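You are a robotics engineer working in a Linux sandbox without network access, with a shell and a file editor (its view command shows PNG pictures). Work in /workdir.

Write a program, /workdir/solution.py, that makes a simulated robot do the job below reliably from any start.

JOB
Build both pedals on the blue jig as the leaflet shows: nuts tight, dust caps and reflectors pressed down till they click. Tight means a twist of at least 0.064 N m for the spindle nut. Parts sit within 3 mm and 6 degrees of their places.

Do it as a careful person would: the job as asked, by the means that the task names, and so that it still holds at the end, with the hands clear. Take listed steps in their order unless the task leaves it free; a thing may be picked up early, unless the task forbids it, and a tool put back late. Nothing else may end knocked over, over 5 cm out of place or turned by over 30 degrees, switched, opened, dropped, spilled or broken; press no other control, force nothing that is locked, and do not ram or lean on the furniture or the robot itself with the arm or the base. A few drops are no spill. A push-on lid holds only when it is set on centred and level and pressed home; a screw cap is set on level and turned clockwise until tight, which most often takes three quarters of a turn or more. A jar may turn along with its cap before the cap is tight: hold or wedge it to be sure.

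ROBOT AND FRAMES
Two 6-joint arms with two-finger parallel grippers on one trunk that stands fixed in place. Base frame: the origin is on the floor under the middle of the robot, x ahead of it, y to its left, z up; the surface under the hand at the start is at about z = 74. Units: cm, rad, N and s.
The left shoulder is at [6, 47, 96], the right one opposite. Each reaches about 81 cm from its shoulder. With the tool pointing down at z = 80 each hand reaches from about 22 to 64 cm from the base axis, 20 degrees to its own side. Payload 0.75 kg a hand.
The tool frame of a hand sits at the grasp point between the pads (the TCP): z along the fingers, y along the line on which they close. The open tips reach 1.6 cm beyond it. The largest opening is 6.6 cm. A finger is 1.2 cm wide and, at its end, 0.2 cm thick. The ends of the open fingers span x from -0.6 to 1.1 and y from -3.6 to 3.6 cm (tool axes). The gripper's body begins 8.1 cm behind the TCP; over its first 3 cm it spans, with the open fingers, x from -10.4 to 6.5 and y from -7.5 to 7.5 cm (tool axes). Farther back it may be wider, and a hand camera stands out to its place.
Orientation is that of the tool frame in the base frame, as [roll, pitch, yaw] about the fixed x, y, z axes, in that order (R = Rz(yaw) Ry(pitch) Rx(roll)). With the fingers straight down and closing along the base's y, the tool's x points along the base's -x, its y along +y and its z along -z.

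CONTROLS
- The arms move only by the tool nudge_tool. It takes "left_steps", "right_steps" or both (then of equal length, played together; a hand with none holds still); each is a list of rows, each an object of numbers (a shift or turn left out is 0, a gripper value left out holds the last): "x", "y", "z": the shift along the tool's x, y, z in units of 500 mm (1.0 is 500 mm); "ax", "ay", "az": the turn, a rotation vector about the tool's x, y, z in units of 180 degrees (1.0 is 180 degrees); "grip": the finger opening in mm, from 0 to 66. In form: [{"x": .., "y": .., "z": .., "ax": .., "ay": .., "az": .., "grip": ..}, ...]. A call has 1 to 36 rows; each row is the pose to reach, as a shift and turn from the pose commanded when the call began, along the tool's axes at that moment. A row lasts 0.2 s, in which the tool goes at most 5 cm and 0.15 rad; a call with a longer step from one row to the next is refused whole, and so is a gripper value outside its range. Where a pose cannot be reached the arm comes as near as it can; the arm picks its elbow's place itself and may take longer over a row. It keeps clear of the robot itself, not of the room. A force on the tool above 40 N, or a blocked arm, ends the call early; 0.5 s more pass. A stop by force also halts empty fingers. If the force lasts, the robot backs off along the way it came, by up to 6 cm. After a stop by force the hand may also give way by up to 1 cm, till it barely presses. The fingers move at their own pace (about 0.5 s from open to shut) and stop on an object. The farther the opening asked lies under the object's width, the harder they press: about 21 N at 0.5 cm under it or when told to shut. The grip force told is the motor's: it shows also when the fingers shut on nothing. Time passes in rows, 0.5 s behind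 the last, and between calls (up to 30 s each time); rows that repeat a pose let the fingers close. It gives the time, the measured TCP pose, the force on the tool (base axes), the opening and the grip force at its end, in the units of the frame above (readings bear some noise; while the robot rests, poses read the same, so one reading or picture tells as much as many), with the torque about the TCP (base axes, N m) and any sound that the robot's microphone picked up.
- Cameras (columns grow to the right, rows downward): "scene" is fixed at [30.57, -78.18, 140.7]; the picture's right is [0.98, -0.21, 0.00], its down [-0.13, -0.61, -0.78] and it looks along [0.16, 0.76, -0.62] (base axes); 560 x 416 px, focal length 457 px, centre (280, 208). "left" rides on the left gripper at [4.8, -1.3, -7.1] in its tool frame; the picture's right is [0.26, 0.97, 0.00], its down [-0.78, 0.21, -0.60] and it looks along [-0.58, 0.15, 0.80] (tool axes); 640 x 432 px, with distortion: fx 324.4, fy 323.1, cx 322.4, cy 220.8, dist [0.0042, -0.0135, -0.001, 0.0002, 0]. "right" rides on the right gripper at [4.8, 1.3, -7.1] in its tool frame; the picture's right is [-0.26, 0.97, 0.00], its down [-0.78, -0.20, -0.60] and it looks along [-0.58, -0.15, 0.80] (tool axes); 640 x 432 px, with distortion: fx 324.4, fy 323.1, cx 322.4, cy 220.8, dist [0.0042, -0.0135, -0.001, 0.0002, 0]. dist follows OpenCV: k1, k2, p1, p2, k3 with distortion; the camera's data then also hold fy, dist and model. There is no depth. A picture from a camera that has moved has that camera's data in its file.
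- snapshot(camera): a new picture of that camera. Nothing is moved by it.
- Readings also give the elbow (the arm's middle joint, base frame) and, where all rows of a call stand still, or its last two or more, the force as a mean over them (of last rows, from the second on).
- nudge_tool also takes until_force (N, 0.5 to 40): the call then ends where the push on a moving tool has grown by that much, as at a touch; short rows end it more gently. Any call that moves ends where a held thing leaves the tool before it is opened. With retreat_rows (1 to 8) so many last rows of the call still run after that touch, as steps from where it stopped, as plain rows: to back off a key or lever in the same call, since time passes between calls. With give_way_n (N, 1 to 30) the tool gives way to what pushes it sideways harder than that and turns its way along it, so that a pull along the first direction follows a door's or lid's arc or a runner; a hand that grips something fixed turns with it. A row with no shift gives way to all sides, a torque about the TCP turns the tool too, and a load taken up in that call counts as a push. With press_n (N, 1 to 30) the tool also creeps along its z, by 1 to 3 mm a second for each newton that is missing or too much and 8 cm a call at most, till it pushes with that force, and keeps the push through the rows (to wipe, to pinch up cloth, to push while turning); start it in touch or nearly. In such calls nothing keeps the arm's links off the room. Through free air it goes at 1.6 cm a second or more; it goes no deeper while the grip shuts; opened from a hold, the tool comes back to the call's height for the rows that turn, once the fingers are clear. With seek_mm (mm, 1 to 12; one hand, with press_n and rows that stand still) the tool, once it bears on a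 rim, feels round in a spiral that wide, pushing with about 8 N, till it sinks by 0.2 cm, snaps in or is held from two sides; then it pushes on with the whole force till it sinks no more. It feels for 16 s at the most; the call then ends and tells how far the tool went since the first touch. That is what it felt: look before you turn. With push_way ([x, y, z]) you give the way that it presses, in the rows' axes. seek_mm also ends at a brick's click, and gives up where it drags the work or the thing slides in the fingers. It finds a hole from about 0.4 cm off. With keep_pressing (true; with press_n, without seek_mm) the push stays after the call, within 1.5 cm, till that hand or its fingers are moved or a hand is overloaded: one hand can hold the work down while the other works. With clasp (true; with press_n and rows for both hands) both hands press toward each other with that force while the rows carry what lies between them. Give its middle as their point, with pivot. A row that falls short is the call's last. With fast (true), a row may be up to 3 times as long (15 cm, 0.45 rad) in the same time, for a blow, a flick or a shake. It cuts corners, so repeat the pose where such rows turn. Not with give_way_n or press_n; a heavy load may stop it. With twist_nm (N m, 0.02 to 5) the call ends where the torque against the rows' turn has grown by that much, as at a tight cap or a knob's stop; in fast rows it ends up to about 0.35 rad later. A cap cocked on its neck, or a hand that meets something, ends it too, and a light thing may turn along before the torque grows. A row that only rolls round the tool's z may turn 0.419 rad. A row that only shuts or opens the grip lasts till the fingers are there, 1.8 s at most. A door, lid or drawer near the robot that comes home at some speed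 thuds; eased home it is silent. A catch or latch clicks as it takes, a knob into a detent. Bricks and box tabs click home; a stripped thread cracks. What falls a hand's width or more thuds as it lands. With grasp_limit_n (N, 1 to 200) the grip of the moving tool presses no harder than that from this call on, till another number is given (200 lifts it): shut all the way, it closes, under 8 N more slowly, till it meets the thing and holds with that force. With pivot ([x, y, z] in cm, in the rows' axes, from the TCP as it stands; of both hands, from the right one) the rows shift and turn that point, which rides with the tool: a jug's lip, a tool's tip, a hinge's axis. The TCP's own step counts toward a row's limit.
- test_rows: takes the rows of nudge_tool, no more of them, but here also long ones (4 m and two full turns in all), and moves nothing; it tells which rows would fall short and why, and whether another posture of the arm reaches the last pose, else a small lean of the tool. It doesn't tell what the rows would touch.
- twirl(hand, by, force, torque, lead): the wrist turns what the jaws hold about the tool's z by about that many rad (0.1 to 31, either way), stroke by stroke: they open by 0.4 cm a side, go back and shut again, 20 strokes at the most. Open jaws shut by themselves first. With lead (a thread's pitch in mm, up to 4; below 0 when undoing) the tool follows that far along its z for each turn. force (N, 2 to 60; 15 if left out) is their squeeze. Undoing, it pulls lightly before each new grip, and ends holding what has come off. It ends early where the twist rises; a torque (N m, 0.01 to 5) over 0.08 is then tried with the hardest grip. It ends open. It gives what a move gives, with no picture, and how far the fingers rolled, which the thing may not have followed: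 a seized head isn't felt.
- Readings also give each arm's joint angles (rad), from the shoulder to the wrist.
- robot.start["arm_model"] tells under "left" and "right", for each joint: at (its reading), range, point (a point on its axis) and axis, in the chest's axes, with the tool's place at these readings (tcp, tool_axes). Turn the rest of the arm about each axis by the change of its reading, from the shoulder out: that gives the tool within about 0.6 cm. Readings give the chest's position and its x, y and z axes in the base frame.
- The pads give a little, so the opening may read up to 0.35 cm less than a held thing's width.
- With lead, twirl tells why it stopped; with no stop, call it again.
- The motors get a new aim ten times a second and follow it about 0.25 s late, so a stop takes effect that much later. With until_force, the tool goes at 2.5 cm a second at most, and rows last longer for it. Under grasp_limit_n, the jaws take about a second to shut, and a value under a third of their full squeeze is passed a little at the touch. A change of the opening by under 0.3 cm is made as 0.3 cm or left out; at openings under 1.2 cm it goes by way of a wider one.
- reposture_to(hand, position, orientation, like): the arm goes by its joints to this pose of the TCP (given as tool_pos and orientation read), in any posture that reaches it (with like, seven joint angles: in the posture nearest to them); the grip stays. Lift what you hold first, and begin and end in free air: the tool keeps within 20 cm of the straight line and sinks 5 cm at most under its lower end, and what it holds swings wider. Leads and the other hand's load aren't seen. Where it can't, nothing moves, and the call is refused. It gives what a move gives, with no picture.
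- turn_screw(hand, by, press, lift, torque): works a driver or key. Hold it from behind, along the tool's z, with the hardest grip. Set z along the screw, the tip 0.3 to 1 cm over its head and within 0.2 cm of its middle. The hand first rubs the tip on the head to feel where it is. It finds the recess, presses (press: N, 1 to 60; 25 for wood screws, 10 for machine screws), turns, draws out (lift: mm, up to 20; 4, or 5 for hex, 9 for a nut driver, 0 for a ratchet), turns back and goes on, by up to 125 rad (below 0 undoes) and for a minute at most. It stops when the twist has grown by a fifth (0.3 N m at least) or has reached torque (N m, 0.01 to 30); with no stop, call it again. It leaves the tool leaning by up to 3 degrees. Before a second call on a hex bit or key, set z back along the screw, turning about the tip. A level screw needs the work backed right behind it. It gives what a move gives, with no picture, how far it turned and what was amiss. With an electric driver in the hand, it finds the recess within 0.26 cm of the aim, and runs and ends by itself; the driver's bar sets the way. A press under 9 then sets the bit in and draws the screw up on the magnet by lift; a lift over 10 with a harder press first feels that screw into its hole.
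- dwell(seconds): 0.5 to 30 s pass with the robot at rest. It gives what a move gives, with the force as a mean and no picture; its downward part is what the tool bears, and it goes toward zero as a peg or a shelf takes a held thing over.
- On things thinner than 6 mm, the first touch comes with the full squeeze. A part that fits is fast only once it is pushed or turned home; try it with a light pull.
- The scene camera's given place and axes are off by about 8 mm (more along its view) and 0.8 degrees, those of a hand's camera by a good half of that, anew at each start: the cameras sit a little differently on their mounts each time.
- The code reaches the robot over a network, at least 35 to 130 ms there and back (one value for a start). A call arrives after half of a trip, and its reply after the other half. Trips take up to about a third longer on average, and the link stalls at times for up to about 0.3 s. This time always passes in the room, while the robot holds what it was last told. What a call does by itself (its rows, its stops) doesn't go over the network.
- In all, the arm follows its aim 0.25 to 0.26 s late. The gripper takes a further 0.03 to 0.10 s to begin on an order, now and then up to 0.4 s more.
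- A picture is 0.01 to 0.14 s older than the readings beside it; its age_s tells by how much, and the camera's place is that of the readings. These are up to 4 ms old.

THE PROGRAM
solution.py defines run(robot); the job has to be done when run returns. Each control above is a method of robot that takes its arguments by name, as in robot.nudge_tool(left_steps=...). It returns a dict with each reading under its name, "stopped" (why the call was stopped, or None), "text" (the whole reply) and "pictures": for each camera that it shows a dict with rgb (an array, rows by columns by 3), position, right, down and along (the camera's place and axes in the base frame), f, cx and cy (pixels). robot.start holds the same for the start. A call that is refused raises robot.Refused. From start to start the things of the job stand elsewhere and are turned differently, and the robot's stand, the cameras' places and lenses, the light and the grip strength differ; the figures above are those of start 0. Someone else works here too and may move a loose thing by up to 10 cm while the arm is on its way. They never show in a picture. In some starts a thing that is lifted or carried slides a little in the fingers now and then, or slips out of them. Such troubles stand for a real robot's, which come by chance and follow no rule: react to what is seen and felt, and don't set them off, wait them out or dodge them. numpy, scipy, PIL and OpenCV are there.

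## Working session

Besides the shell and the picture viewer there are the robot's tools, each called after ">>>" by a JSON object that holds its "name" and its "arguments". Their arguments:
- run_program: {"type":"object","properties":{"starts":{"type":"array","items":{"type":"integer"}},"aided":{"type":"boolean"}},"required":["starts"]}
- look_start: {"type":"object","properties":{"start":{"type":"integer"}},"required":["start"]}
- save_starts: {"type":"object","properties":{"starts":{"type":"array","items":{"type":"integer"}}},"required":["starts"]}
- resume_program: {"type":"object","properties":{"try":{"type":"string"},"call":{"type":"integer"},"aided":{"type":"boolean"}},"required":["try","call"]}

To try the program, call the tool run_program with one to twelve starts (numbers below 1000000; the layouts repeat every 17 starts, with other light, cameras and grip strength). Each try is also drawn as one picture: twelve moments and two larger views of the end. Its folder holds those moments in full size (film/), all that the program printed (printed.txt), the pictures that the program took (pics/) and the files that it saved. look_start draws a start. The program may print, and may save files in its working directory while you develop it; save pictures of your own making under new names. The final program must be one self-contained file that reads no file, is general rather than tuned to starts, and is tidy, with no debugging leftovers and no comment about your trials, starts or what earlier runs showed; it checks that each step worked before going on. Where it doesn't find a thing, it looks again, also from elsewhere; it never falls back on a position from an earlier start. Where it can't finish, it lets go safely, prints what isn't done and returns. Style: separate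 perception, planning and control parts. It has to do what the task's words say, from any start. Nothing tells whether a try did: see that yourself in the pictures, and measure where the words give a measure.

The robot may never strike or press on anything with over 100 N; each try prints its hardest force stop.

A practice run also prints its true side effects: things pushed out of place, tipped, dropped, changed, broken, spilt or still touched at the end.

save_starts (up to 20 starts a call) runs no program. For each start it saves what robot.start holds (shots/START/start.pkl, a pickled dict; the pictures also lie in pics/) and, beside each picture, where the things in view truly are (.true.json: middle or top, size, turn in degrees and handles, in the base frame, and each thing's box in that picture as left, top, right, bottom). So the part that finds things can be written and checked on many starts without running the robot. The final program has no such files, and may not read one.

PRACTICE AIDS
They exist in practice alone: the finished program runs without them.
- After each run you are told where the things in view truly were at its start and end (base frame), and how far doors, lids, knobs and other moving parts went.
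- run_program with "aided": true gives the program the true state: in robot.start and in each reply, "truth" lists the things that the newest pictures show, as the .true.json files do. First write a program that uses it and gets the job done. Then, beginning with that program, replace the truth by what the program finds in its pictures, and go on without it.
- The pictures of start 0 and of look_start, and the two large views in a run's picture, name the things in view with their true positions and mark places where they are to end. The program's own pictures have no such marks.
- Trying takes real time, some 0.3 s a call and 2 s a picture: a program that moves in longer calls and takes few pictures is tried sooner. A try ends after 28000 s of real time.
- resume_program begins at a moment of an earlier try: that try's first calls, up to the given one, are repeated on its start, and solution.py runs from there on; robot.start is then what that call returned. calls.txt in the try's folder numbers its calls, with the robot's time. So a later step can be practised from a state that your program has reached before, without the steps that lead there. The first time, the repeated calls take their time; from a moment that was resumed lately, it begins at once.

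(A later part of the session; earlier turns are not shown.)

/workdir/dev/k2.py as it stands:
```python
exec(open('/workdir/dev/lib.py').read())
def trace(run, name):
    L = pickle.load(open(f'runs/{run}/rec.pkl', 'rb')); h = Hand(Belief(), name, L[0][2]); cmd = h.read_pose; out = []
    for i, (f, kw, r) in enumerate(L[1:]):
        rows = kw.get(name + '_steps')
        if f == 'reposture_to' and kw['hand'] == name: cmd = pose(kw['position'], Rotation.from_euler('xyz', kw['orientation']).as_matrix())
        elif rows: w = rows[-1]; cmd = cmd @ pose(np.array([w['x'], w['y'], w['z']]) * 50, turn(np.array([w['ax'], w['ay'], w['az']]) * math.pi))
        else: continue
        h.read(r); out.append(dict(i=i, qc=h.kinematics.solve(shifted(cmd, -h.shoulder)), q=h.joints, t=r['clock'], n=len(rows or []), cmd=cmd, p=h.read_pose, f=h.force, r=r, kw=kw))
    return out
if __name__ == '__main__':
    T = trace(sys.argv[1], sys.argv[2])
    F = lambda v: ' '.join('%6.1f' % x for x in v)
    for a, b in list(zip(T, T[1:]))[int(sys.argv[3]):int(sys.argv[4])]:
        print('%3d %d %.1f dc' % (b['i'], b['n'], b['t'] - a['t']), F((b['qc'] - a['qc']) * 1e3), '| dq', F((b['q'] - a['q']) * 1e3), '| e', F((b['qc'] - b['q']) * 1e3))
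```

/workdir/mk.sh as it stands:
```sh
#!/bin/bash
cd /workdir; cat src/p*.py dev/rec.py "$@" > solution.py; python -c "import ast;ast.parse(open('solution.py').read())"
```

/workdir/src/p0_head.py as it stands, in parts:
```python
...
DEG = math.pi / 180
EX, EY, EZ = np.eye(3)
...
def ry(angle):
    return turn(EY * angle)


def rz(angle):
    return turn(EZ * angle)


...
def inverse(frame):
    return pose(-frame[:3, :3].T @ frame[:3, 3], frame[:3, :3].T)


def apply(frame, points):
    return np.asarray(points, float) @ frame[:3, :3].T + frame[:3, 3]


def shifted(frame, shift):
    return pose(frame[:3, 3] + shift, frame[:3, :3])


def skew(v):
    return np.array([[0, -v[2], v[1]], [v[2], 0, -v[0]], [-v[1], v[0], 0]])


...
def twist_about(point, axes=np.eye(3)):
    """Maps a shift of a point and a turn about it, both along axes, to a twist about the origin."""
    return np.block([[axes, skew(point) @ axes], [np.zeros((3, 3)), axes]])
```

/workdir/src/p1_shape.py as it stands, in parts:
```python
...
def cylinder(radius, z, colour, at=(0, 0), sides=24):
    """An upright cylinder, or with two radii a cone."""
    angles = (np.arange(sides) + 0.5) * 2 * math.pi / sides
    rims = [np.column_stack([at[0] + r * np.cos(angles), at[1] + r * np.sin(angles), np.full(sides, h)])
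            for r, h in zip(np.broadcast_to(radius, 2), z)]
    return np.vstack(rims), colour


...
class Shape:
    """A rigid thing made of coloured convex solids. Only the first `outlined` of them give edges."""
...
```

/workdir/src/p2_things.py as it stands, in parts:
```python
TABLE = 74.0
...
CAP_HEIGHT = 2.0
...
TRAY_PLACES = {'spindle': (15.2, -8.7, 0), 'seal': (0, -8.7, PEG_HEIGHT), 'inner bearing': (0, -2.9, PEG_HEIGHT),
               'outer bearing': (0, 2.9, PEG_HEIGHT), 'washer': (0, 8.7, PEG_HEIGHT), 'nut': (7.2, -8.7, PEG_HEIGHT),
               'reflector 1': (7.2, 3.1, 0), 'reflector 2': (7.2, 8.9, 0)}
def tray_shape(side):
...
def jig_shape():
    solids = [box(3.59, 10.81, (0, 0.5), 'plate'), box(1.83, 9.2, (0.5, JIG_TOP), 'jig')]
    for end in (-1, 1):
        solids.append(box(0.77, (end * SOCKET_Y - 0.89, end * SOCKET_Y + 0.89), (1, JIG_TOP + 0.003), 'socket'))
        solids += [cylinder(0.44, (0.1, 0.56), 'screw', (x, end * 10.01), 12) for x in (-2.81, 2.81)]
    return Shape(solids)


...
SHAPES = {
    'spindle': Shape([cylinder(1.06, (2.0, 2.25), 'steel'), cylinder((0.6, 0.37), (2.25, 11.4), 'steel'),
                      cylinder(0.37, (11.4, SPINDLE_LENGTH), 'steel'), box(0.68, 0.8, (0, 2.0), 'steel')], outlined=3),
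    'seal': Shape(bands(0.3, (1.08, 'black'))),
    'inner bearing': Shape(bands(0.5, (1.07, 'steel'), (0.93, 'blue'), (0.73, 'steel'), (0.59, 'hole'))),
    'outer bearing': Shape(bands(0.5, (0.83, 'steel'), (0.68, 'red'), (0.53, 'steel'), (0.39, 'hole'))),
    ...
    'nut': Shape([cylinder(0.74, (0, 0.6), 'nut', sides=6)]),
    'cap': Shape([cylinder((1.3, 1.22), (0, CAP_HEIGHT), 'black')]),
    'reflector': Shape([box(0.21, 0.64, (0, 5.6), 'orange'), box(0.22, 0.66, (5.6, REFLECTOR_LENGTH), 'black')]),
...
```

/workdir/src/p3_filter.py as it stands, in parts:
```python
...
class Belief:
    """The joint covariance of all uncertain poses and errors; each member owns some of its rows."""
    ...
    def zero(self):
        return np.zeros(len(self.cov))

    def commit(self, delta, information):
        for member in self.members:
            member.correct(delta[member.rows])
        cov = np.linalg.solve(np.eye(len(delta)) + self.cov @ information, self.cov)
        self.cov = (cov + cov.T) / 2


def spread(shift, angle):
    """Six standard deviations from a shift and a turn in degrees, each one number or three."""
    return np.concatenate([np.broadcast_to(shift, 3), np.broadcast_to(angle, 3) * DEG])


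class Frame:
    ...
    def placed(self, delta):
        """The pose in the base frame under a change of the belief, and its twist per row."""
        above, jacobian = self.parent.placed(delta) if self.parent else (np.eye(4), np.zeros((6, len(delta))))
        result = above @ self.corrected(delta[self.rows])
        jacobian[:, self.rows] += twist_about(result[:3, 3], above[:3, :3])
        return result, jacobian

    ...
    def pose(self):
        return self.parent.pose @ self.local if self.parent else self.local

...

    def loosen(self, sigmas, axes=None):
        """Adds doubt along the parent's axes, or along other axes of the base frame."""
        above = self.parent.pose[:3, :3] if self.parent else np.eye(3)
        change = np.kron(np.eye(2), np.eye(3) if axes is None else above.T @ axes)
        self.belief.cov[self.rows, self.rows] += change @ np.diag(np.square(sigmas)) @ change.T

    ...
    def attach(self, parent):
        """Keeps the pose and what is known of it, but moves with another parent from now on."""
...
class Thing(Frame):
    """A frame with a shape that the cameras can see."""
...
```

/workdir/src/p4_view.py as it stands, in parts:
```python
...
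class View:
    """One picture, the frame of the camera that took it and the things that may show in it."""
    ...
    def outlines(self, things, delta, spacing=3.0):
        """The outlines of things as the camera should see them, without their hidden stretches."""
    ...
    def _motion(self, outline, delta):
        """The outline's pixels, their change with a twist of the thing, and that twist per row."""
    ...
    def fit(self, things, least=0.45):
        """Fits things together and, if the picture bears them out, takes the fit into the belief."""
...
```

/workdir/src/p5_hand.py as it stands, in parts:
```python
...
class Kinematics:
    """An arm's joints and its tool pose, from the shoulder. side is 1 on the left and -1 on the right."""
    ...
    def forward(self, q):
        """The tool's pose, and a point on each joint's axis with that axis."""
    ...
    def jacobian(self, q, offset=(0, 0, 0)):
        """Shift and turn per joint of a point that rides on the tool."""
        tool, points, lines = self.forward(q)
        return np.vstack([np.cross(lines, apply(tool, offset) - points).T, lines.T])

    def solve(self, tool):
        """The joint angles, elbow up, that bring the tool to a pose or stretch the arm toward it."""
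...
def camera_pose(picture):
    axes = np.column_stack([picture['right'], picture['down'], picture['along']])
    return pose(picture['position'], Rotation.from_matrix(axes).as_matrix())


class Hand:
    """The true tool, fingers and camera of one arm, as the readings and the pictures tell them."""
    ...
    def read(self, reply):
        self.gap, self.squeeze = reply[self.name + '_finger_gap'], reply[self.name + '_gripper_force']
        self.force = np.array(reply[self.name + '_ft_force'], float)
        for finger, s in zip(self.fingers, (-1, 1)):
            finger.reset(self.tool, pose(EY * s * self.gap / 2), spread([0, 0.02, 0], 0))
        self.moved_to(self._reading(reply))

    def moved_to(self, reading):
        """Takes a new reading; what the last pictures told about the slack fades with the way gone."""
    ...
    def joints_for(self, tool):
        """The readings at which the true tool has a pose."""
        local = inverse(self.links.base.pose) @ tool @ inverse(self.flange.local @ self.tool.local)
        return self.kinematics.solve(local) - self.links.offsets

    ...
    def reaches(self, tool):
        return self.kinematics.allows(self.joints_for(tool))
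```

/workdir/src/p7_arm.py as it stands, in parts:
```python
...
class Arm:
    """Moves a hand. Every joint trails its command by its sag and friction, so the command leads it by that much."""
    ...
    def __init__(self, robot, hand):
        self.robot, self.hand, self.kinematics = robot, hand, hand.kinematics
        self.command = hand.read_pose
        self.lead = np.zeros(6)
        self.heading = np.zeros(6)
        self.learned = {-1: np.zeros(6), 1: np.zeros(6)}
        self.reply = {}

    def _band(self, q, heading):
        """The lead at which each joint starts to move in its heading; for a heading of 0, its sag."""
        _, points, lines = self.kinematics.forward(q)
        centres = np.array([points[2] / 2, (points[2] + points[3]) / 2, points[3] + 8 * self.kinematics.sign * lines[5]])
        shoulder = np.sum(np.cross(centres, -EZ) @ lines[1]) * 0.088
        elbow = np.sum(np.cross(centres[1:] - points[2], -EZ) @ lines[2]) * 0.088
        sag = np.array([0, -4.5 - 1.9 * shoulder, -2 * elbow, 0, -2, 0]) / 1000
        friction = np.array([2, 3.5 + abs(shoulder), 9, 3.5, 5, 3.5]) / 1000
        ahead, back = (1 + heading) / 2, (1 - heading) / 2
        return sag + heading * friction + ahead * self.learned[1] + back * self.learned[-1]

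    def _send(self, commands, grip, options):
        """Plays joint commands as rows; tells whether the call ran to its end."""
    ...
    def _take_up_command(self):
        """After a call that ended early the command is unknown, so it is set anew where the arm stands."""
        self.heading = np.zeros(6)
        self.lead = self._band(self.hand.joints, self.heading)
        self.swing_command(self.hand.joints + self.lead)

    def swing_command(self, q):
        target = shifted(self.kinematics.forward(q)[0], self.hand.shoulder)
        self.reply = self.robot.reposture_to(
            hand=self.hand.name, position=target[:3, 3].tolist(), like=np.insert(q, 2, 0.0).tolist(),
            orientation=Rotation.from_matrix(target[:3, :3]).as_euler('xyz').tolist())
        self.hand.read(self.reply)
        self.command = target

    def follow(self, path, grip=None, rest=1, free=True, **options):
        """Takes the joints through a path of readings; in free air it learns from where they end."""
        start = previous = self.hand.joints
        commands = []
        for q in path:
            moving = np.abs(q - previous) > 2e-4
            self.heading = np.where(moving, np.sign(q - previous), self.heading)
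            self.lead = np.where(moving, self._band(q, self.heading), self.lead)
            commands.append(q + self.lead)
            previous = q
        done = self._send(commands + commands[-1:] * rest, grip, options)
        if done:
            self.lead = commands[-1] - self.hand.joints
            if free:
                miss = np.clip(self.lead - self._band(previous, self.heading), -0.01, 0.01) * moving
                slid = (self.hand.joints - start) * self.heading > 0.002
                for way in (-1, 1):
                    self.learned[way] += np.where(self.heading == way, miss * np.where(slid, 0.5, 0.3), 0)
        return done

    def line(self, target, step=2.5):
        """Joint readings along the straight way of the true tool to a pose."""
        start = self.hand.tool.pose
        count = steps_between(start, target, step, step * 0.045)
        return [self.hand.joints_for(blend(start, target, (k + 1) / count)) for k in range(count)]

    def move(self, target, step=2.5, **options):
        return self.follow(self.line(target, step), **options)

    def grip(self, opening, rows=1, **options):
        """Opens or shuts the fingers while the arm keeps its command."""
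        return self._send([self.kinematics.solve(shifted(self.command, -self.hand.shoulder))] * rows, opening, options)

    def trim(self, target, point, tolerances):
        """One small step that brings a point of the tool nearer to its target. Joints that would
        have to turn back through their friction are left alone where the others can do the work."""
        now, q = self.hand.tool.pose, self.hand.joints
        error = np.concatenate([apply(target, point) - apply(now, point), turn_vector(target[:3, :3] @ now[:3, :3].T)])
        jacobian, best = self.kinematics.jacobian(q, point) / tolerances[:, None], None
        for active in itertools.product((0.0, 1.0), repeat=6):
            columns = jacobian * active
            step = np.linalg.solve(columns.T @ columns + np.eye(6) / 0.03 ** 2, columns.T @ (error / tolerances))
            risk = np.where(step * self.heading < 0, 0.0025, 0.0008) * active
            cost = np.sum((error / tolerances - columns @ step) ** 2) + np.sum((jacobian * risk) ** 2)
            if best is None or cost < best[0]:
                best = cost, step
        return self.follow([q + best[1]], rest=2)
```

```bash
cd /workdir; cat > dev/k4.py <<'E'
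exec(open('/workdir/dev/k2.py').read().split("if __name__")[0])
T = trace(sys.argv[1], sys.argv[2]); s=sys.argv[2]
F = lambda v: ' '.join('%4.0f' % x for x in v)
for a, b in list(zip(T, T[1:]))[int(sys.argv[3]):int(sys.argv[4])]:
    ja, jb = (np.delete(x['r'][s+'_joint angles'], 2) for x in (a, b))
    d=(b['qc'] - a['qc'])*1e3; j=np.argmax(abs(d))
    print('%3d %d %.1f q%d%+.0f' % (b['i'], b['n'], b['t']-a['t'], j, d[j]), '|dq', F((b['q']-a['q'])*1e3), '|e', F((b['qc']-b['q'])*1e3), '|dp', ' '.join('%4.1f'%v for v in (b['p'][:3,3]-a['p'][:3,3])*10))
E
R=$(ls runs|tail -1); python dev/k4.py $R left 0 52; python dev/k4.py $R left 94 140
```

```text
  1 3 1.2 q4-129 |dq   -1   42   62  -42 -133   51 |e   -5   -6   -1   -3   -7   -2 |dp  4.1 -3.5 -36.6
  2 1 0.8 q4+0 |dq   -0    0    1   -0   -1    0 |e   -5   -6   -2   -2   -6   -2 |dp  0.0  0.1 -0.4
  3 1 0.8 q0+0 |dq   -0    0    1   -0   -1    0 |e   -4   -6   -2   -2   -6   -2 |dp  0.0  0.1 -0.2
  4 1 0.8 q0+0 |dq    0    0    0   -2   -0   -0 |e   -5   -6   -3   -1   -5   -2 |dp  0.0  0.1 -0.3
  5 1 0.8 q0+0 |dq   -1    0   -0    2    2   -2 |e   -4   -6   -2   -3   -7    0 |dp -0.1  0.3 -0.2
  6 1 0.8 q0+0 |dq   -0    0    1   -0   -1    0 |e   -4   -6   -3   -3   -6   -0 |dp  0.0  0.1 -0.2
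 10 2 5.8 q2-18 |dq   -0    6  -16    4   18   -5 |e   -5  -11   -5    1  -14   -2 |dp  0.9 -0.1  0.5
 11 1 0.8 q0+1 |dq    0    0   -1   -2   -1    1 |e   -4  -11   -4    2  -14   -3 |dp  0.3 -0.3  0.4
 12 1 0.7 q0+1 |dq    0    0   -1    0    1   -0 |e   -3  -12   -2    2  -14   -3 |dp  0.1 -0.1  0.1
 13 1 0.9 q0+1 |dq   -0    1   -4    6    3   -7 |e   -1  -12    1   -4  -17    4 |dp  0.0 -0.5  0.5
 14 1 0.8 q0+1 |dq   -0   -0    1    6   -7   -7 |e   -0  -12    1  -10  -10   10 |dp  0.0 -1.3  0.3
 15 1 0.8 q0+1 |dq   -0    0    1   -0   -3    1 |e    1  -12   -0  -10   -7    9 |dp  0.2 -0.3  0.0
 16 1 0.8 q0+1 |dq   -0   -0    1   -0   -0    0 |e    2  -12   -1  -10   -7    9 |dp  0.0  0.1 -0.1
 17 1 0.8 q0+1 |dq   -0    1    1    0    0    2 |e    3  -12   -2  -10   -7    7 |dp -0.2  0.4 -0.9
 18 1 0.9 q0+1 |dq   -0   -0    1   -0   -1    1 |e    4  -12   -3  -10   -6    6 |dp -0.1  0.1 -0.3
 19 1 0.8 q0+1 |dq    2   -0    1   -1   -0    3 |e    4  -12   -4   -8   -6    4 |dp -0.7 -0.6 -0.2
 20 1 0.8 q0+1 |dq    0    0    0   -0   -0    0 |e    5  -12   -4   -8   -5    4 |dp  0.0  0.0 -0.1
 21 1 0.8 q0+1 |dq    0    0   -0   -1    0    0 |e    5  -13   -4   -7   -6    3 |dp -0.1 -0.1 -0.1
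 22 1 0.8 q0+1 |dq    1    1   -1   -2    1    1 |e    5  -13   -3   -6   -7    3 |dp -0.3 -0.4 -0.1
 23 1 0.8 q0+1 |dq   -0   -0    1    1   -1   -3 |e    6  -13   -4   -7   -6    6 |dp  0.0  0.0 -0.1
 24 1 0.8 q0+1 |dq    1    1   -1    1    1   -1 |e    6  -14   -3   -8   -6    7 |dp -0.4 -0.8  0.1
 25 1 0.8 q4+2 |dq    1    0    0   -4    1    4 |e    5  -14   -3   -4   -5    3 |dp -0.4 -0.2 -0.2
 26 1 0.7 q4+2 |dq    0   -1    2    1   -1   -2 |e    4  -13   -4   -5   -2    5 |dp -0.4 -0.2 -0.1
 27 1 0.8 q4+2 |dq    0    0    0   -0   -0    0 |e    4  -13   -5   -5    0    4 |dp -0.1 -0.1 -0.1
 28 1 0.8 q4+2 |dq   -0   -0    1   -0   -0    0 |e    4  -13   -5   -4    3    4 |dp  0.0  0.1 -0.1
 29 1 0.8 q4+2 |dq    1    1   -0   -3    1    3 |e    3  -14   -5   -1    4    1 |dp -0.1  0.0 -0.2
 30 1 0.8 q4+2 |dq    1    0   -0   -5    2    5 |e    2  -14   -5    4    3   -4 |dp  0.0  0.4  0.0
 31 1 0.8 q4+2 |dq    0    1   -1    5   13   -4 |e    2  -15   -4   -1   -8    0 |dp -1.6  1.3 -1.3
 32 1 0.8 q4+2 |dq   -0   -0    1    1   -1    1 |e    2  -14   -5   -2   -5   -1 |dp -0.1  0.0 -0.1
 33 1 0.8 q4+2 |dq    0    0   -1   -1    1   -1 |e    2  -14   -4   -1   -3   -0 |dp  0.0  0.0  0.0
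 34 1 0.8 q4+2 |dq    0    0    0    0    0    0 |e    2  -14   -4   -1   -1   -0 |dp  0.0  0.0  0.0
 35 1 0.7 q4+2 |dq    0   -0    1   -0   -1    1 |e    2  -14   -5   -1    1   -1 |dp -0.1  0.0 -0.2
 36 1 0.8 q4+2 |dq   -0   -0    1   -4   -1    3 |e    2  -14   -6    3    4   -4 |dp  0.5  0.5  0.1
 37 1 0.8 q4+2 |dq    1   -0    0   -3    1    3 |e    2  -14   -6    6    5   -6 |dp -0.1  0.2  0.0
 38 1 0.8 q4+2 |dq   -0   -0    2    1    0   -1 |e    2  -14   -8    5    7   -5 |dp -0.4  0.3 -0.6
 39 1 0.8 q2+2 |dq   -0    0   -1    4   16    1 |e    2  -14   -5    1   -9   -6 |dp -1.7  2.1 -1.5
 40 1 0.8 q2+2 |dq    1   -0    1   -3   -7   -0 |e    0  -14   -4    5   -2   -6 |dp  0.2 -1.3  0.4
 41 1 0.8 q2+2 |dq    0    1   -1   -2   -2    2 |e    0  -15   -2    7   -0   -7 |dp  0.3 -0.3  0.0
 42 1 0.8 q2+2 |dq    0   -0    7   -1   -7    1 |e   -0  -14   -7    8    7   -8 |dp -0.7  0.2 -1.8
 43 1 0.9 q2+2 |dq   -0    1   -4    7   19   -5 |e    0  -15   -1    1  -12   -4 |dp -1.6  1.8 -0.7
 44 1 0.8 q2+2 |dq    0    0   -0   -0    0    0 |e   -0  -15    2    1  -12   -4 |dp  0.0 -0.1  0.0
 45 1 0.8 q2+2 |dq    0    0    1   -2   -6    2 |e   -0  -15    2    3   -7   -6 |dp  0.3 -0.7 -0.1
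 46 1 0.8 q2+2 |dq    0    0    0   -0   -0    0 |e   -0  -16    4    3   -6   -6 |dp  0.0  0.0 -0.2
 47 1 0.7 q2+2 |dq    0    1   -1    0   -1   -0 |e   -0  -16    7    2   -5   -6 |dp  0.2 -0.4  0.0
 48 1 0.8 q2+2 |dq    0   -0    6   -2   -5    3 |e   -1  -16    3    5    0   -9 |dp -0.5  0.4 -1.5
 49 1 0.8 q2+2 |dq    0   -1    3   -1   -0   -2 |e   -1  -15    2    6    0   -6 |dp -0.4  0.5 -0.3
 50 1 0.8 q2+2 |dq   -0    1    4    1    2   -4 |e   -0  -15    1    4   -1   -2 |dp -0.9  1.1 -1.9
 51 1 0.8 q2+2 |dq    0   -0    4   -2   -4    2 |e   -0  -15   -2    6    2   -5 |dp -0.4  0.3 -1.1
 52 1 0.8 q2+2 |dq    0    0    1    2   -0    1 |e   -0  -15   -0    4    3   -5 |dp -0.3 -0.1 -0.3
 53 4 1.3 q2-98 |dq   -5  -51  -86   31   92  -50 |e  -10  -46  -12   12    0  -12 |dp  8.0 -4.0 55.2
 54 4 1.4 q4-128 |dq   -7   39   75  -35 -116   53 |e   -6   -5   -0    1  -11   -4 |dp  2.2  3.5 -41.6
 55 3 1.2 q0+1 |dq   -0   -0    2   -1   -2    1 |e   -5   -5   -2    2   -9   -5 |dp -0.1  0.2 -0.4
 98 4 1.3 q4-130 |dq   -6   57   58  -36 -114   48 |e   -4   -8   10   -3  -14    5 |dp  4.0  0.7 -46.3
 99 0 0.8 q0+1 |dq   -1    1   12   -5   -9    8 |e   -2   -8   -2    2   -5   -4 |dp -0.8  1.4 -3.8
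100 0 0.8 q0+1 |dq   -0   -0    2    1   -2   -2 |e   -1   -8   -3    1   -3   -1 |dp -0.1  0.1 -0.3
101 0 0.8 q0+1 |dq    0    1   -0   -2    0    3 |e   -0   -8   -3    2   -4   -4 |dp  0.1  0.1 -0.2
102 0 0.8 q0+1 |dq    0    2   -3    1    3   -1 |e    1  -10   -0    2   -7   -3 |dp  0.0  0.0 -0.3
103 0 0.8 q0+1 |dq   -1   -0    1    1   -2    0 |e    2  -10   -2    0   -5   -4 |dp  0.0  0.1 -0.2
104 0 0.8 q0+1 |dq    1    1   -0    3   -5   -4 |e    3  -10   -2   -3   -1    0 |dp -0.2 -1.3 -0.1
105 0 0.7 q0+1 |dq    0   -0    1   -1   -1    1 |e    3  -10   -3   -2    0   -1 |dp -0.2  0.0 -0.3
106 0 0.8 q0+1 |dq   -0   -0    1    1    1   -0 |e    5  -10   -3   -4   -1   -0 |dp -0.2  0.4 -0.3
107 0 0.8 q0+1 |dq    0    0    0   -0   -0    1 |e    5  -10   -4   -3   -1   -1 |dp -0.1 -0.1 -0.2
108 0 0.8 q0+1 |dq    2    0    0    1   -1   -2 |e    4  -10   -4   -4    0    1 |dp -1.0 -1.3 -0.1
109 0 0.8 q0+1 |dq    1    0    0   -2    1    5 |e    4  -11   -4   -2   -0   -4 |dp -0.4 -0.3 -0.2
110 0 0.8 q0+1 |dq    1    1   -1   -3   -1    1 |e    3  -11   -3    1    1   -5 |dp -0.1 -0.7  0.0
111 0 0.7 q0+1 |dq    1   -0    1    1   -1   -1 |e    4  -11   -5    1    2   -3 |dp -0.4 -0.3 -0.2
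112 0 0.8 q0+1 |dq    1    0    1   -1   -0    1 |e    4  -11   -5    2    2   -5 |dp -0.3 -0.2 -0.3
113 0 0.8 q4+2 |dq    1   -0    1   -1   -0    2 |e    3  -11   -6    3    5   -6 |dp -0.4 -0.3 -0.2
114 0 0.8 q4+2 |dq    1    1   -1    4   12   -1 |e    2  -12   -5   -0   -6   -5 |dp -1.6  1.1 -1.2
115 0 0.8 q4+2 |dq    0    0    0   -0   -0    0 |e    2  -12   -5   -0   -4   -5 |dp  0.0  0.0 -0.1
116 0 0.8 q4+2 |dq    0   -0    1   -0   -0    0 |e    2  -12   -6    0   -1   -5 |dp -0.1  0.0 -0.1
117 0 0.8 q4+2 |dq    0    0    0   -0   -0    0 |e    2  -12   -6    0    1   -6 |dp  0.0  0.0 -0.1
118 0 0.7 q4+2 |dq   -1    0   -1    4    1   -5 |e    3  -12   -5   -3    2   -1 |dp -0.1  0.1 -0.2
119 0 0.8 q4+2 |dq    0   -0    1   -3    9    1 |e    3  -12   -7   -1   -5   -1 |dp -0.8  1.8 -0.9
120 0 0.8 q4+2 |dq    1    0   -0   -3    1    3 |e    2  -12   -7    2   -4   -4 |dp -0.1  0.1 -0.1
121 0 0.8 q4+2 |dq    0    0    0   -0   -0    0 |e    2  -12   -7    2   -2   -4 |dp  0.0  0.0 -0.1
122 0 0.8 q4+2 |dq    0    0    0    0    0    0 |e    2  -12   -7    2    0   -4 |dp  0.0  0.0  0.0
123 0 0.8 q4+2 |dq    0    0    1   -0   -1    1 |e    2  -12   -7    3    3   -5 |dp -0.1  0.0 -0.2
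124 0 0.8 q4+2 |dq    0    0   -0   -0    0    1 |e    1  -13   -7    3    5   -5 |dp -0.1 -0.2 -0.1
125 0 0.8 q4+2 |dq    0    1   -2    3    4   -1 |e    1  -14   -5    0    3   -5 |dp -0.3 -0.1 -0.3
126 0 0.7 q4+2 |dq    0   -1    2   -1   -1    1 |e    1  -13   -6    1    6   -5 |dp -0.2  0.1 -0.2
127 0 0.8 q2+2 |dq   -0   -1    2   -4    9    1 |e    1  -13   -6    5   -3   -7 |dp -0.7  2.1 -0.9
128 0 0.8 q2+2 |dq    0   -1    3    6   -1   -8 |e    1  -12   -7   -2   -2    2 |dp -1.0 -0.3 -0.5
129 0 0.9 q2+2 |dq   -0    0   -0    1   -0   -1 |e    1  -12   -4   -3   -1    3 |dp  0.0 -0.2  0.0
130 0 0.7 q2+2 |dq    0    1    1   -1   -1    1 |e    1  -13   -3   -2   -0    2 |dp -0.1 -0.1 -0.6
131 0 0.8 q2+2 |dq   -1   -1    5   -0   -5   -1 |e    1  -12   -6   -2    5    3 |dp -0.3  0.4 -1.0
132 0 0.8 q2+2 |dq    0    2    0    1   -0   -0 |e    1  -14   -4   -3    5    3 |dp -0.3  0.0 -1.1
133 0 0.8 q2+2 |dq    0   -1    2   -2    5    1 |e    1  -13   -4   -1   -1    2 |dp -0.7  1.3 -0.8
134 0 0.8 q2+2 |dq    0   -1    4    0   -4    2 |e    1  -12   -7   -2    3    1 |dp -0.6  0.0 -0.7
135 0 0.8 q2+2 |dq   -0    1    1    1   -1   -1 |e    1  -13   -6   -3    4    2 |dp -0.2  0.3 -1.1
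136 0 0.8 q2+2 |dq    0   -0    4    0   -2    1 |e    1  -13   -8   -3    6    1 |dp -0.7  0.4 -1.2
137 0 0.8 q2+2 |dq   -1   -2    7   -5   -3    5 |e    2  -11  -13    2    9   -4 |dp -0.2  1.4 -1.1
138 0 0.7 q2+2 |dq    0    2   -3    3    4   -0 |e    1  -13   -8   -1    6   -3 |dp -0.3 -0.3 -0.4
139 0 0.8 q2+2 |dq   -0    1   -2    2    2   -2 |e    2  -14   -3   -3    3   -1 |dp  0.0  0.0 -0.2
140 0 0.8 q2+2 |dq    0   -2    5   -5    4    2 |e    2  -13   -7    2   -1   -3 |dp -0.9  2.0 -1.1
141 4 1.4 q2-118 |dq   -7  -53 -118   58  110  -69 |e   -4  -45   -7   -5   -7    1 |dp 10.5 -8.7 66.0
```

```bash
cd /workdir; cat dev/geo.json; grep -n "def tray_pose" -A14 dev/geo.py; head -5 runs/011_start7/calls.txt; ls runs/011_start7; cp shots/7/pics/000_scene.png /tmp/x.png; ls runs/004_start7/pics | head -50 | tr '\n' ' '
```

```text
{"u0": -3.467133841213406, "u1": 19.39207724390066, "v0": -12.317492068374998, "v1": 12.557333701712775, "pu": 15.253096238943058, "pv": 4.31858905316338, "pr": 1.6971111160759424, "pz": 0.3718946156499118, "r_seal": 1.0799031526081113, "r_in": 1.06, "r_out": 0.8559797911922641, "r_wash": 0.7954571686358164, "b_in1": 0.9401623303475893, "b_in2": 0.7312350396137947, "b_in3": 0.5911799641107979, "b_out1": 0.6805659300762077, "b_out2": 0.5280921946946425, "b_out3": 0.3940411578241516, "h_wash": 0.3561488284382966, "h_seal": 0.6, "r_nut": 0.7324056428106803, "h_nut": 0.38, "pl_x": 3.576432035140727, "pl_y": 10.777340973187318, "pl_z": 0.5165530259684817, "bl_x": 1.8232290353331544, "bl_y": 9.175988059151122, "bl_z": 3.0977795890274047, "so": 0.7662647120234283, "so2": 0.8889282795674923, "so_y": 6.78604967798961, "sc_x": 2.805686550453275, "sc_y": 9.989219033067924, "sc_r": 0.4425949490369503, "jx": 53.98914743655323, "jy": 0.9817474974712704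, "xt0": -0.16605875222384137, "xt1": 0.8162583963852236, "tt": 0.17804533426434022, "xb0": -1.7927542615138234, "xb1": 1.7388052626158352, "tb": 2.183905071311876, "xbi": 1.3170345221508553, "yb": 0.4380049977606088, "yt": -0.005752882027640713, "rf_x": 0.2073340463200738, "rf_y": 0.6336957727479388, "rf_t": 5.571865289315561, "rf_h": 6.149116682831913, "B_rb": 1.276064751337126, "B_rm": 0.91327246343922, "B_rt": 1.034209527978702, "B_z1": 1.550363223288051, "B_z2": 2.6200418734744653, "B_z3": 6.422943208732474, "B_z4": 7.243929113471276, "B_h": 8.8, "B_y": 0.9855799072117993, "B_t0": 7.475543857184687, "B_t1": 8.313945814429939, "B_b0": 0.6942708108585579, "B_b1": 1.465994426442234, "B_m0": 4.106865932749494, "B_m1": 4.8745655881144305, "B_my": 0.280656004472638, "B_p0": 3.4458825301163847, "B_p1": 3.9958175752464506, "B_c": 4.75, "B_cy": 0.7463592913607919, "B_c0": 1.4483831073609543, "B_x0": 1.0303234503690155, "B_cb": 0.8725471242493676, "B_lip": 0.15, "B_ly": 0.5624716019451516, "S_rc": 1.049164423383391, "S_c0": 2.2223222603219317, "S_c1": 2.362732472402807, "S_r0": 0.5998886221466919, "S_r1": 0.27107288835870375, "S_z": 11.408486012117326, "S_rt": 0.368949843824094, "S_h": 12.6, "S_bl": 1.35, "S_bz": 1.5, "C_r": 1.2576092960285559, "C_h": 2.0, "C_r1": 1.208514496367813}33:def tray_pose(truth, s):
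34-    names = {'dust seal': (0, -8.7), 'inner bearing': (0, -2.9), 'outer bearing': (0, 2.9), 'spindle washer': (0, 8.7), 'pedal spindle': (15.2, -8.7)}
35-    A, B = [], []
36-    for t in truth:
37-        if t['name'] in names and t['centre'][1] * s > 0: A.append(np.array(names[t['name']]) * [1, s]); B.append(t['centre'][:2])
38-    A, B = np.array(A), np.array(B); a, b = A - A.mean(0), B - B.mean(0)
39-    R = rz(math.atan2(np.sum(a[:, 0] * b[:, 1] - a[:, 1] * b[:, 0]), np.sum(a * b)))
40-    return pose(np.r_[B.mean(0) - R[:2, :2] @ A.mean(0), 75.4], R)
41-def locate(shape, points):
42-    A, B = shape.points[shape.ends[:, 0]], shape.points[shape.ends[:, 1]]; d = B - A
43-    t = np.einsum('ijk,jk->ij', points[:, None] - A, d) / np.sum(d * d, 1)
44-    e = np.argmin(np.linalg.norm(A + t.clip(0, 1)[..., None] * d - points[:, None], axis=2), 1)
45-    return shape.ends[e], t[np.arange(len(e)), e][:, None]
46-def param_rows(view, o, delta, build, g, names):
47-    """residuals, weights, d/d(belief), d/d(params)"""
1 3.3 s reposture_to
2 4.5 s nudge_tool
3 5.3 s nudge_tool
4 6.1 s nudge_tool
5 6.9 s nudge_tool
calls.txt
film
film.png
pics
printed.txt
rec.pkl
solution.py
000_left.json 000_left.png 000_right.json 000_right.png 000_scene.json 000_scene.png 005_left.json 005_left.png 007_left.json 007_left.png 009_left.json 009_left.png 011_left.json 011_left.png 015_left.json 015_left.png 017_left.json 017_left.png 021_left.json 021_left.png 023_left.json 023_left.png 025_left.json 025_left.png 028_left.json 028_left.png 031_left.json 031_left.png 034_left.json 034_left.png 037_left.json 037_left.png 041_left.json 041_left.png 043_left.json 043_left.png 047_left.json 047_left.png 050_left.json 050_left.png 053_left.json 053_left.png 056_left.json 056_left.png 059_left.json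 059_left.png 061_left.json 061_left.png 063_left.json 063_left.png 
```

```bash
cd /workdir; cat > dev/k5.py <<'E'
exec(open('/workdir/dev/k2.py').read().split("if __name__")[0])
rows=[]
for run in sys.argv[1:]:
  for s in ('left','right'):
    T = trace(run, s); kin=Kinematics(1 if s=='left' else -1)
    for a,b in zip(T,T[1:]):
        if b['r'].get('stopped'): continue
        _, points, lines = kin.forward(b['q'])
        c = np.array([points[2] / 2, (points[2] + points[3]) / 2, points[3] + 8 * kin.sign * lines[5]])
        sh = np.sum(np.cross(c, -EZ) @ lines[1]) * 0.088; el = np.sum(np.cross(c[1:] - points[2], -EZ) @ lines[2]) * 0.088
        g = np.array([0, sh, el, np.cross(c[2]-points[3],-EZ)@lines[3], np.cross(c[2]-points[3],-EZ)@lines[4], 0])
        rows.append((b['q']-a['q'], (b['qc']-b['q'])*1e3, g))
dq,e,g=map(np.array,zip(*rows))
for j in range(6):
  for w in (-1,1):
    k=dq[:,j]*w>0.015
    A=np.c_[np.ones(k.sum()),g[k,j]]; c=np.linalg.lstsq(A,e[k,j],rcond=None)[0]
    print(j,w,k.sum(),'mean %.1f'%e[k,j].mean(),c,'rms %.1f'%np.std(e[k,j]-A@c),'g',np.percentile(g[k,j],[5,95]))
E
python dev/k5.py 010_start7 011_start7
```

```text
0 -1 14 mean -2.1 [-2.077  0.   ] rms 3.8 g [0. 0.]
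0 1 18 mean 2.4 [2.4 0. ] rms 3.2 g [0. 0.]
1 -1 24 mean -36.5 [-9.478 -3.212] rms 4.1 g [ 3.578 10.025]
1 1 40 mean -6.8 [ 4.596 -1.269] rms 3.3 g [ 7.708 10.099]
2 -1 26 mean -13.0 [-25.761   3.126] rms 8.1 g [3.584 4.256]
2 1 40 mean 0.6 [-11.842   3.127] rms 5.5 g [3.412 4.208]
3 -1 49 mean -1.9 [ 26.335 -18.312] rms 8.3 g [1.365 1.745]
3 1 29 mean -1.0 [ 0.588 -1.037] rms 6.1 g [0.757 1.835]
4 -1 56 mean -4.4 [ 0.113 -1.383] rms 4.8 g [2.363 3.728]
4 1 29 mean -3.1 [ 3.78  -1.969] rms 6.4 g [2.79 4.1 ]
5 -1 26 mean -2.3 [-2.342  0.   ] rms 6.9 g [0. 0.]
5 1 51 mean 0.2 [0.197 0.   ] rms 9.9 g [0. 0.]
```

```bash
cd /workdir; python - <<'E'
import re
s=open('src/p7_arm.py').read()
s=s.replace("""sag = np.array([0, -4.5 - 1.9 * shoulder, -2 * elbow, 0, -2, 0]) / 1000
        friction = np.array([2, 3.5 + abs(shoulder), 9, 3.5, 5, 3.5]) / 1000""","""sag = np.array([0, -2.4 - 2.25 * shoulder, -1.6 * elbow, 0, -3.5, 0]) / 1000
        friction = np.array([3, 6.5 + abs(shoulder), 6, 0.5, 0.7, 1]) / 1000""")
a=s.index("    def follow(")
b=s.index("    def line(")
s=s[:a]+'''    def follow(self, path, grip=None, rest=1, free=True, push=0, **options):
        """Takes the joints through a path of readings; in free air it learns from where they end."""
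        start = previous = self.hand.joints
        commands = []
        for q in path:
            self.heading = np.where(np.abs(q - previous) > 2e-4, np.sign(q - previous), self.heading)
            commands.append(q + self._band(q, self.heading) + push)
            previous = q
        done = self._send(commands + commands[-1:] * rest, grip, options)
        if done and free:
            miss = np.clip(previous - self.hand.joints, -0.01, 0.01) * ((self.hand.joints - start) * self.heading > 0.01)
            for way in (-1, 1):
                self.learned[way] += np.where(self.heading == way, miss * [0.1, 0.3, 0.1, 0.03, 0.05, 0.03], 0)
        return done

    @property
    def commanded(self):
        return self.kinematics.solve(shifted(self.command, -self.hand.shoulder))

'''+s[b:]
s=s.replace("return self._send([self.kinematics.solve(shifted(self.command, -self.hand.shoulder))] * rows, opening, options)","return self._send([self.commanded] * rows, opening, options)")
s=s.replace("""        self.lead = self._band(self.hand.joints, self.heading)
        self.swing_command(self.hand.joints + self.lead)""","""        self.swing_command(self.hand.joints + self._band(self.hand.joints, self.heading))""")
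s=s.replace("        self.lead = np.zeros(6)\n","")
a=s.index("        jacobian, best = self.kinematics.jacobian(q, point)")
s=s[:a]+'''        jacobian, best = self.kinematics.jacobian(q, point) / tolerances[:, None], None
        for active in itertools.product((0.0, 1.0), repeat=3):
            active = np.array(active + (1.0,) * 3)
            columns = jacobian * active
            step = np.linalg.solve(columns.T @ columns + np.eye(6) / 0.03 ** 2, columns.T @ (error / tolerances))
            risk = np.where(step * self.heading < 0, [0.001, 0.003, 0.0015, 0, 0, 0], 0.0003) * active
            cost = np.sum((error / tolerances - columns @ step) ** 2) + np.sum((jacobian * risk) ** 2)
            if best is None or cost < best[0]:
                best = cost, step
        step = best[1]
        self.heading = np.where(step != 0, np.sign(step), self.heading)
        slack = np.maximum((self._band(q, self.heading) - (self.commanded - q)) * self.heading - 0.003, 0) * self.heading
        slack *= (step != 0) * np.array([1, 1, 1, 0, 0, 0])
        return self._send([self.commanded + 0.8 * step + slack], None, {})


'''
open('src/p7_arm.py','w').write(s)
s=open('src/p2_things.py').read()
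s=s.replace("""Shape([cylinder(1.06, (2.0, 2.25), 'steel'), cylinder((0.6, 0.37), (2.25, 11.4), 'steel'),""","""Shape([cylinder(1.05, (2.1, 2.36), 'steel'), cylinder((0.58, 0.33), (2.36, 11.4), 'steel'),""")
s=s.replace("cylinder((1.3, 1.22), (0, CAP_HEIGHT)","cylinder((1.26, 1.21), (0, CAP_HEIGHT)")
open('src/p2_things.py','w').write(s)
s=open('src/p3_filter.py').read()
s=s.replace('''        self.cov = (cov + cov.T) / 2
''','''        self.cov = (cov + cov.T) / 2

    def observe(self, rows, errors, sigmas):
        """Takes in measurements: rows times the change of the belief should be errors."""
        rows = np.atleast_2d(rows) / np.reshape(sigmas, (-1, 1))
        gain = np.linalg.solve(rows @ self.cov @ rows.T + np.eye(len(rows)), np.atleast_1d(errors) / sigmas)
        self.commit(self.cov @ rows.T @ gain, rows.T @ rows)
''')
s=s.replace('''    def loosen(self, sigmas, axes=None):''','''    def seen_from(self, other):
        """The pose in another frame, and its shift and turn there per row of the belief."""
        (own, jacobian), (above, carried) = self.placed(self.belief.zero()), other.placed(self.belief.zero())
        return inverse(above) @ own, np.linalg.solve(twist_about(own[:3, 3], above[:3, :3]), jacobian - carried)

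    def doubt(self, other):
        """The standard deviations of the pose in another frame."""
        rows = self.seen_from(other)[1]
        return np.sqrt(np.maximum(np.sum(rows @ self.belief.cov * rows, axis=1), 0))

    def loosen(self, sigmas, axes=None):''')
open('src/p3_filter.py','w').write(s)
E
cat > dev/rec.py <<'E'


# ---- development only ----
import pickle, time, sys, types, os
class Recorder:
    def __init__(s, robot, first=0): s.r, s.start, s.Refused, s.log, s.first = robot, robot.start, robot.Refused, [('start', {}, robot.start)], first
    def __getattr__(s, name):
        if name.startswith('__'): raise AttributeError(name)
        def call(**kw):
            out = getattr(s.r, name)(**kw); s.log.append((name, kw, out))
            if out.get('stopped'): print('   #%d STOP %s' % (s.count, out['stopped']))
            for k in out:
                if 'sound' in k or 'hear' in k or 'reach' in k or 'microphone' in k: print('   #%d %s: %s' % (s.count, k, out[k]))
            return out
        return call
    @property
    def count(s): return s.first + len(s.log) - 1
    def save(s): pickle.dump(s.log, open('rec.pkl', 'wb'))
np.set_printoptions(suppress=True, precision=2, linewidth=200)
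class _P(pickle.Pickler):
    def persistent_id(s, o):
        if isinstance(o, Recorder): return 'robot'
        if isinstance(o, type) and globals().get(o.__name__) is o and o.__module__ == Belief.__module__: return 'class ' + o.__name__
        for k, v in SHAPES.items():
            if o is v: return 'shape ' + k
def checkpoint(name, robot, state):
    with open(f'ck_{name}.pkl', 'wb') as f: pickle.dump(robot.count, f); _P(f).dump(state)
    print(f'== checkpoint {name} call {robot.count}')
def restore(path, robot):
    class U(pickle.Unpickler):
        def persistent_load(s, k): return robot if k == 'robot' else globals()[k[6:]] if k.startswith('class') else SHAPES[k[6:]]
    with open(path, 'rb') as f:
        n = pickle.load(f)
        if robot is not None: robot.first = n
        return U(f).load()
def draw(view, name, wire=()):
    sc = 2; im = cv2.resize(((view.rgb / 255.) ** 0.75 * 255).astype(np.uint8), None, fx=sc, fy=sc, interpolation=cv2.INTER_CUBIC); zero = view.belief.zero()
    for o in view.outlines(list(wire), zero, 4.0) if wire else []:
        for p in view._motion(o, zero)[0]: cv2.circle(im, tuple((((p + .5) * sc - .5) * 16).astype(int).tolist()), 12, (0, 255, 255), -1, cv2.LINE_AA, 4)
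    os.makedirs('v', exist_ok=True); cv2.imwrite(f'v/{name}.jpg', im[..., ::-1])
E
cat > dev/e0.py <<'E'
def tool_axes(azimuth, tilt, roll=math.pi): return rz(azimuth) @ ry(math.pi - tilt) @ rz(roll)
def tray_pose(truth, s):
    names = {'dust seal': (0, -8.7), 'inner bearing': (0, -2.9), 'outer bearing': (0, 2.9), 'spindle washer': (0, 8.7), 'pedal spindle': (15.2, -8.7)}
    A, B = [], []
    for t in truth:
        if t['name'] in names and t['centre'][1] * s > 0: A.append(np.array(names[t['name']]) * [1, s]); B.append(t['centre'][:2])
    A, B = np.array(A), np.array(B); a, b = A - A.mean(0), B - B.mean(0)
    R = rz(math.atan2(np.sum(a[:, 0] * b[:, 1] - a[:, 1] * b[:, 0]), np.sum(a * b)))
    return pose(np.r_[B.mean(0) - R[:2, :2] @ A.mean(0), 75.4], R)
class W:
    def __init__(s, robot):
        s.robot = robot; b = s.belief = Belief(); truth = robot.start['truth']
        s.h = Hand(b, 'left', robot.start); s.a = Arm(robot, s.h); s.h2 = Hand(b, 'right', robot.start); s.a2 = Arm(robot, s.h2)
        s.jig = Thing(b, 'jig', jig_shape(), None, pose([54, 1, TABLE]), spread([.5, .5, .01], [.01, .01, .5]))
        s.tray = Thing(b, 'tray', tray_shape(1), None, tray_pose(truth, 1), spread([.5, .5, .01], [.01, .01, 2]))
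        s.p = {}
        for n, at in TRAY_PLACES.items():
            R = rz({'nut': 30, 'reflector 1': 90, 'reflector 2': 90}.get(n, 0) * DEG)
            s.p[n] = Thing(b, n, SHAPES[n.strip(' 12')], s.tray, pose(at, R), spread([.06, .06, .02], [.5, .5, 2]))
        s.p['body'] = Thing(b, 'body', SHAPES['body'], None, pose([50.5, 46.3, TABLE], rz(-74 * DEG)), spread([.5, .5, .01], [.1, .1, 3]))
        s.p['cap'] = Thing(b, 'cap', SHAPES['cap'], None, pose([40.9, 16.4, TABLE]), spread([.5, .5, .01], [.1, .1, 3]))
    def look(s, *groups, h=None, tag=''):
        h = h or s.h; pic = s.robot.snapshot(camera=h.name)['pictures'][h.name]
        h.moved_to(camera_pose(pic) @ inverse(h.mount)); things = [s.jig, s.tray, *s.p.values(), *h.fingers]
        v = View(pic, h.camera, things); sup = [v.fit(h.fingers)] + [v.fit(g) for g in groups]
        draw(v, '%03d' % s.robot.count, things); print('   #%d look %s' % (s.robot.count, tag), np.array(sup))
        return v
    def truth(s, name):
        pic = s.robot.snapshot(camera='scene')
        for t in pic.get('truth', []):
            if name in t['name'] and t['centre'][1] > -3: print('   truth', t['name'], t['centre'], t['yaw'], t['tilt'], t['foot_top_z'])
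    def az(s, p, d=20): return math.atan2(p[1] - s.h.shoulder[1], p[0] - s.h.shoulder[0]) + d * DEG * s.h.side
    def settle(s, target, point, tol=.04, tolz=.15, n=10):
        for k in range(n + 1):
            T = target(); e = apply(T, point) - apply(s.h.tool.pose, point)
            if (np.hypot(*e[:2]) < tol and abs(e[2]) < tolz) or k == n: break
            s.a.trim(T, point, spread([tol, tol, tolz], 1.5))
        print('   #%d settled in %d' % (s.robot.count, k), e * 10)
    def pick(s, part, at, G, axes, opening, groups, force=None, up=4):
        h, a = s.h, s.a
        def target(dz=0): return pose(apply(part.pose, at) - axes @ G + [0, 0, dz], axes)
        a.move(target(up + 3), grip=opening); s.look(*groups)
        a.move(target(up / 2 + .5)); s.look(*groups)
        a.move(target(.5), step=1); a.move(target(), step=.5); s.settle(target, G, .08, .08); s.look(*groups); s.settle(target, G, .08, .08)
        a.grip(0, 2, **({'grasp_limit_n': force} if force else {})); print('   gap', h.gap, h.squeeze)
        part.loosen(spread([.05, .1, .03], 1.5), rz(math.atan2(axes[1, 2], axes[0, 2]))); part.attach(h.tool)
        loc, J = part.seen_from(h.tool); pt = loc[:3, :3] @ at
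        s.belief.observe(J[1] - (skew(pt) @ J[3:])[1], -apply(loc, at)[1], .02)
        s.look([part]); print('   in hand', apply(part.local, at), part.doubt(h.tool))
    def carry(s, part, goal, dz=0):
        """tool pose that puts the part at goal"""
        return shifted(goal @ inverse(inverse(s.h.tool.pose) @ part.pose), [0, 0, dz])
def stages(robot, todo, resume=None):
    robot = Recorder(robot)
    try:
        w = restore(resume, robot) if resume else W(robot)
        for f in todo: print('--', f.__name__); f(w); checkpoint(f.__name__, robot, w)
    finally: robot.save()
E
cat > dev/e1.py <<'E'
def survey(w):
    h, a = w.h, w.a; c = apply(w.tray.pose, [7, 0, 0])
    T = pose([c[0] - 5, c[1], 98], tool_axes(w.az(c), 33 * DEG)); a.swing_command(h.joints_for(T)); a.grip(3.0)
    g = [w.tray] + [w.p[n] for n in TRAY_PLACES]
    w.look(g, [w.p['body']], [w.p['cap']])
    c = np.array([52, 8, 94]); a.move(pose(c, tool_axes(w.az(c), 33 * DEG))); w.look([w.jig], g, [w.p['cap']])
    c = np.array([54, 6, 84]); a.move(pose(c, tool_axes(w.az(c), 33 * DEG))); w.look([w.jig])
    a.move(shifted(h.tool.pose, [0, 0, 10]))
    print(w.jig.position, w.tray.position, h.links.offsets / DEG)
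def spindle(w):
    h, a, part = w.h, w.a, w.p['spindle']
    w.pick(part, np.array([0, 0, 9.]), np.array([.15, 0, .6]), tool_axes(w.az(part.position, 15), 33 * DEG), 3.0, [[w.tray, part, w.p['nut']]])
    a.move(shifted(h.tool.pose, [0, 0, 5]), step=.6); w.look([part]); w.truth('pedal spindle'); print(part.pose)
    c = np.array([50, 8, 100]); a.move(pose(c, tool_axes(w.az(c), 33 * DEG)))
    h2 = w.h2; foot = apply(part.pose, [0, 0, 1.5])
    for azi in (50, 85):
        R = tool_axes(azi * DEG, 70 * DEG, 0) @ rz(0); cam = pose([0, 0, 0], R) @ h2.mount
        R = tool_axes(azi * DEG, 60 * DEG, 0); cam = pose([0, 0, 0], R) @ h2.mount
        T = pose(foot - 17 * cam[:3, 2] - cam[:3, 3], R); print(T[:3, 3], h2.reaches(T), h2.joints_for(T))
        if h2.reaches(T): w.a2.move(T); w.look(h=h2)
    w.a2.move(pose([35, -20, 102], tool_axes(.7, .2, 0)))
def run(robot): stages(robot, [survey, spindle])
E
./mk.sh dev/e0.py dev/e1.py
```

```text
(no output)
```

>>> {"name": "run_program", "arguments": {"starts": [7], "aided": true}}

```text
start 7: the program ran to its end; ended at 49 s after 41 calls; force stops 0; side effects: pd spindle is still touched; picture: runs/012_start7/film.png
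truly, at the start (base frame, cm): pedal spindle middle [63.8, 16.9, 81.7], turned -97.0 degrees; dust seal middle [48.7, 18.7, 76.4], turned -97.0 degrees; inner bearing middle [49.4, 24.5, 76.5], turned -97.0 degrees; pedal body middle [50.5, 46.3, 78.4], turned -74.0 degrees; outer bearing middle [50.1, 30.3, 76.5], turned -97.0 degrees; spindle washer middle [50.8, 36.0, 76.4], turned -97.0 degrees; pedal spindle middle [65.9, -14.3, 81.7], turned -91.0 degrees; dust seal middle [50.7, -14.1, 76.4], turned -91.0 degrees; inner bearing middle [50.6, -19.9, 76.5], turned -91.0 degrees; pedal body middle [55.3, -40.2, 78.4], turned 56.0 degrees; outer bearing middle [50.5, -25.7, 76.5], turned -91.0 degrees; spindle washer middle [50.5, -31.5, 76.4], turned -91.0 degrees; spindle nut middle [55.9, 17.9, 76.6], turned -97.0 degrees; dust cap middle [40.9, 16.4, 75.0], turned -35.0 degrees; pedal reflector middle [57.3, 29.6, 78.5], turned -97.0 degrees; pedal reflector middle [58.0, 35.4, 78.5], turned -97.0 degrees
truly, at the end (base frame, cm): pedal spindle middle [50.5, 7.5, 97.5], turned -106.0 degrees; dust seal middle [48.7, 18.7, 76.4], turned -97.0 degrees; inner bearing middle [49.4, 24.5, 76.5], turned -97.0 degrees; pedal body middle [50.5, 46.3, 78.4], turned -74.0 degrees; spindle washer middle [50.8, 36.0, 76.4], turned -97.0 degrees; pedal spindle middle [65.9, -14.3, 81.7], turned -91.0 degrees; dust seal middle [50.7, -14.1, 76.4], turned -91.0 degrees; inner bearing middle [50.6, -19.9, 76.5], turned -91.0 degrees; pedal body middle [55.3, -40.2, 78.4], turned 56.0 degrees; outer bearing middle [50.5, -25.7, 76.5], turned -91.0 degrees; spindle washer middle [50.5, -31.5, 76.4], turned -91.0 degrees; spindle nut middle [55.9, 17.9, 76.6], turned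 -97.0 degrees; dust cap middle [40.9, 16.4, 75.0], turned -35.0 degrees; pedal reflector middle [57.3, 29.6, 78.5], turned -97.0 degrees; pedal reflector middle [58.0, 35.3, 78.5], turned -97.0 degrees; spindle nut middle [57.9, -14.2, 76.6], turned -91.0 degrees
-- survey
   #3 look  [0.87 0.89 0.87 0.92]
   #5 look  [0.84 0.9  0.83 0.  ]
   #7 look  [0.78 0.9 ]
[54.07  0.92 74.  ] [49.85 27.34 75.4 ] [ 0.16  0.11 -0.22  0.3  -0.68  2.64]
== checkpoint survey call 8
-- spindle
   #10 look  [0.9  0.96]
   #12 look  [0.9  0.93]
   #17 settled in 3 [-0.23 -0.69  0.75]
   #18 look  [0.9 0.9]
   #28 settled in 10 [0.06 0.13 0.02]
   gap 0.66 33.0
   #30 look  [0.87 0.54]
   in hand [0.13 0.   0.59] [0.06 0.07 0.06 0.02 0.   0.03]
   #32 look  [0.95 0.81]
   truth pedal spindle [63.8, 16.9, 86.4] -97.0 1 [80.1, 92.7]
[[ 0.99  0.12  0.01 63.63]
 [-0.12  0.99  0.01 16.73]
 [-0.01 -0.01  1.   80.03]
 [ 0.    0.    0.    1.  ]]
[44.13  2.11 91.  ] True [ 0.93  0.54  1.66 -2.72  0.11  2.75]
   #35 right hand out of reach, approached as far as the arm can: row 12 (row 12: the arm can't take that pose from this posture; short by 1.4 cm and 0.087 rad)
   #37 look  [0.95]
[48.38 -0.5  91.  ] True [ 0.62  0.7   1.37  1.31  0.75 -1.75]
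   #39 look  [0.93]
   #40 right hand out of reach, approached as far as the arm can: row 10 (row 10: joint 4, 6 at its end (1 is at the shoulder); short by 1.2 cm and 0.052 rad)
== checkpoint spindle call 41
```

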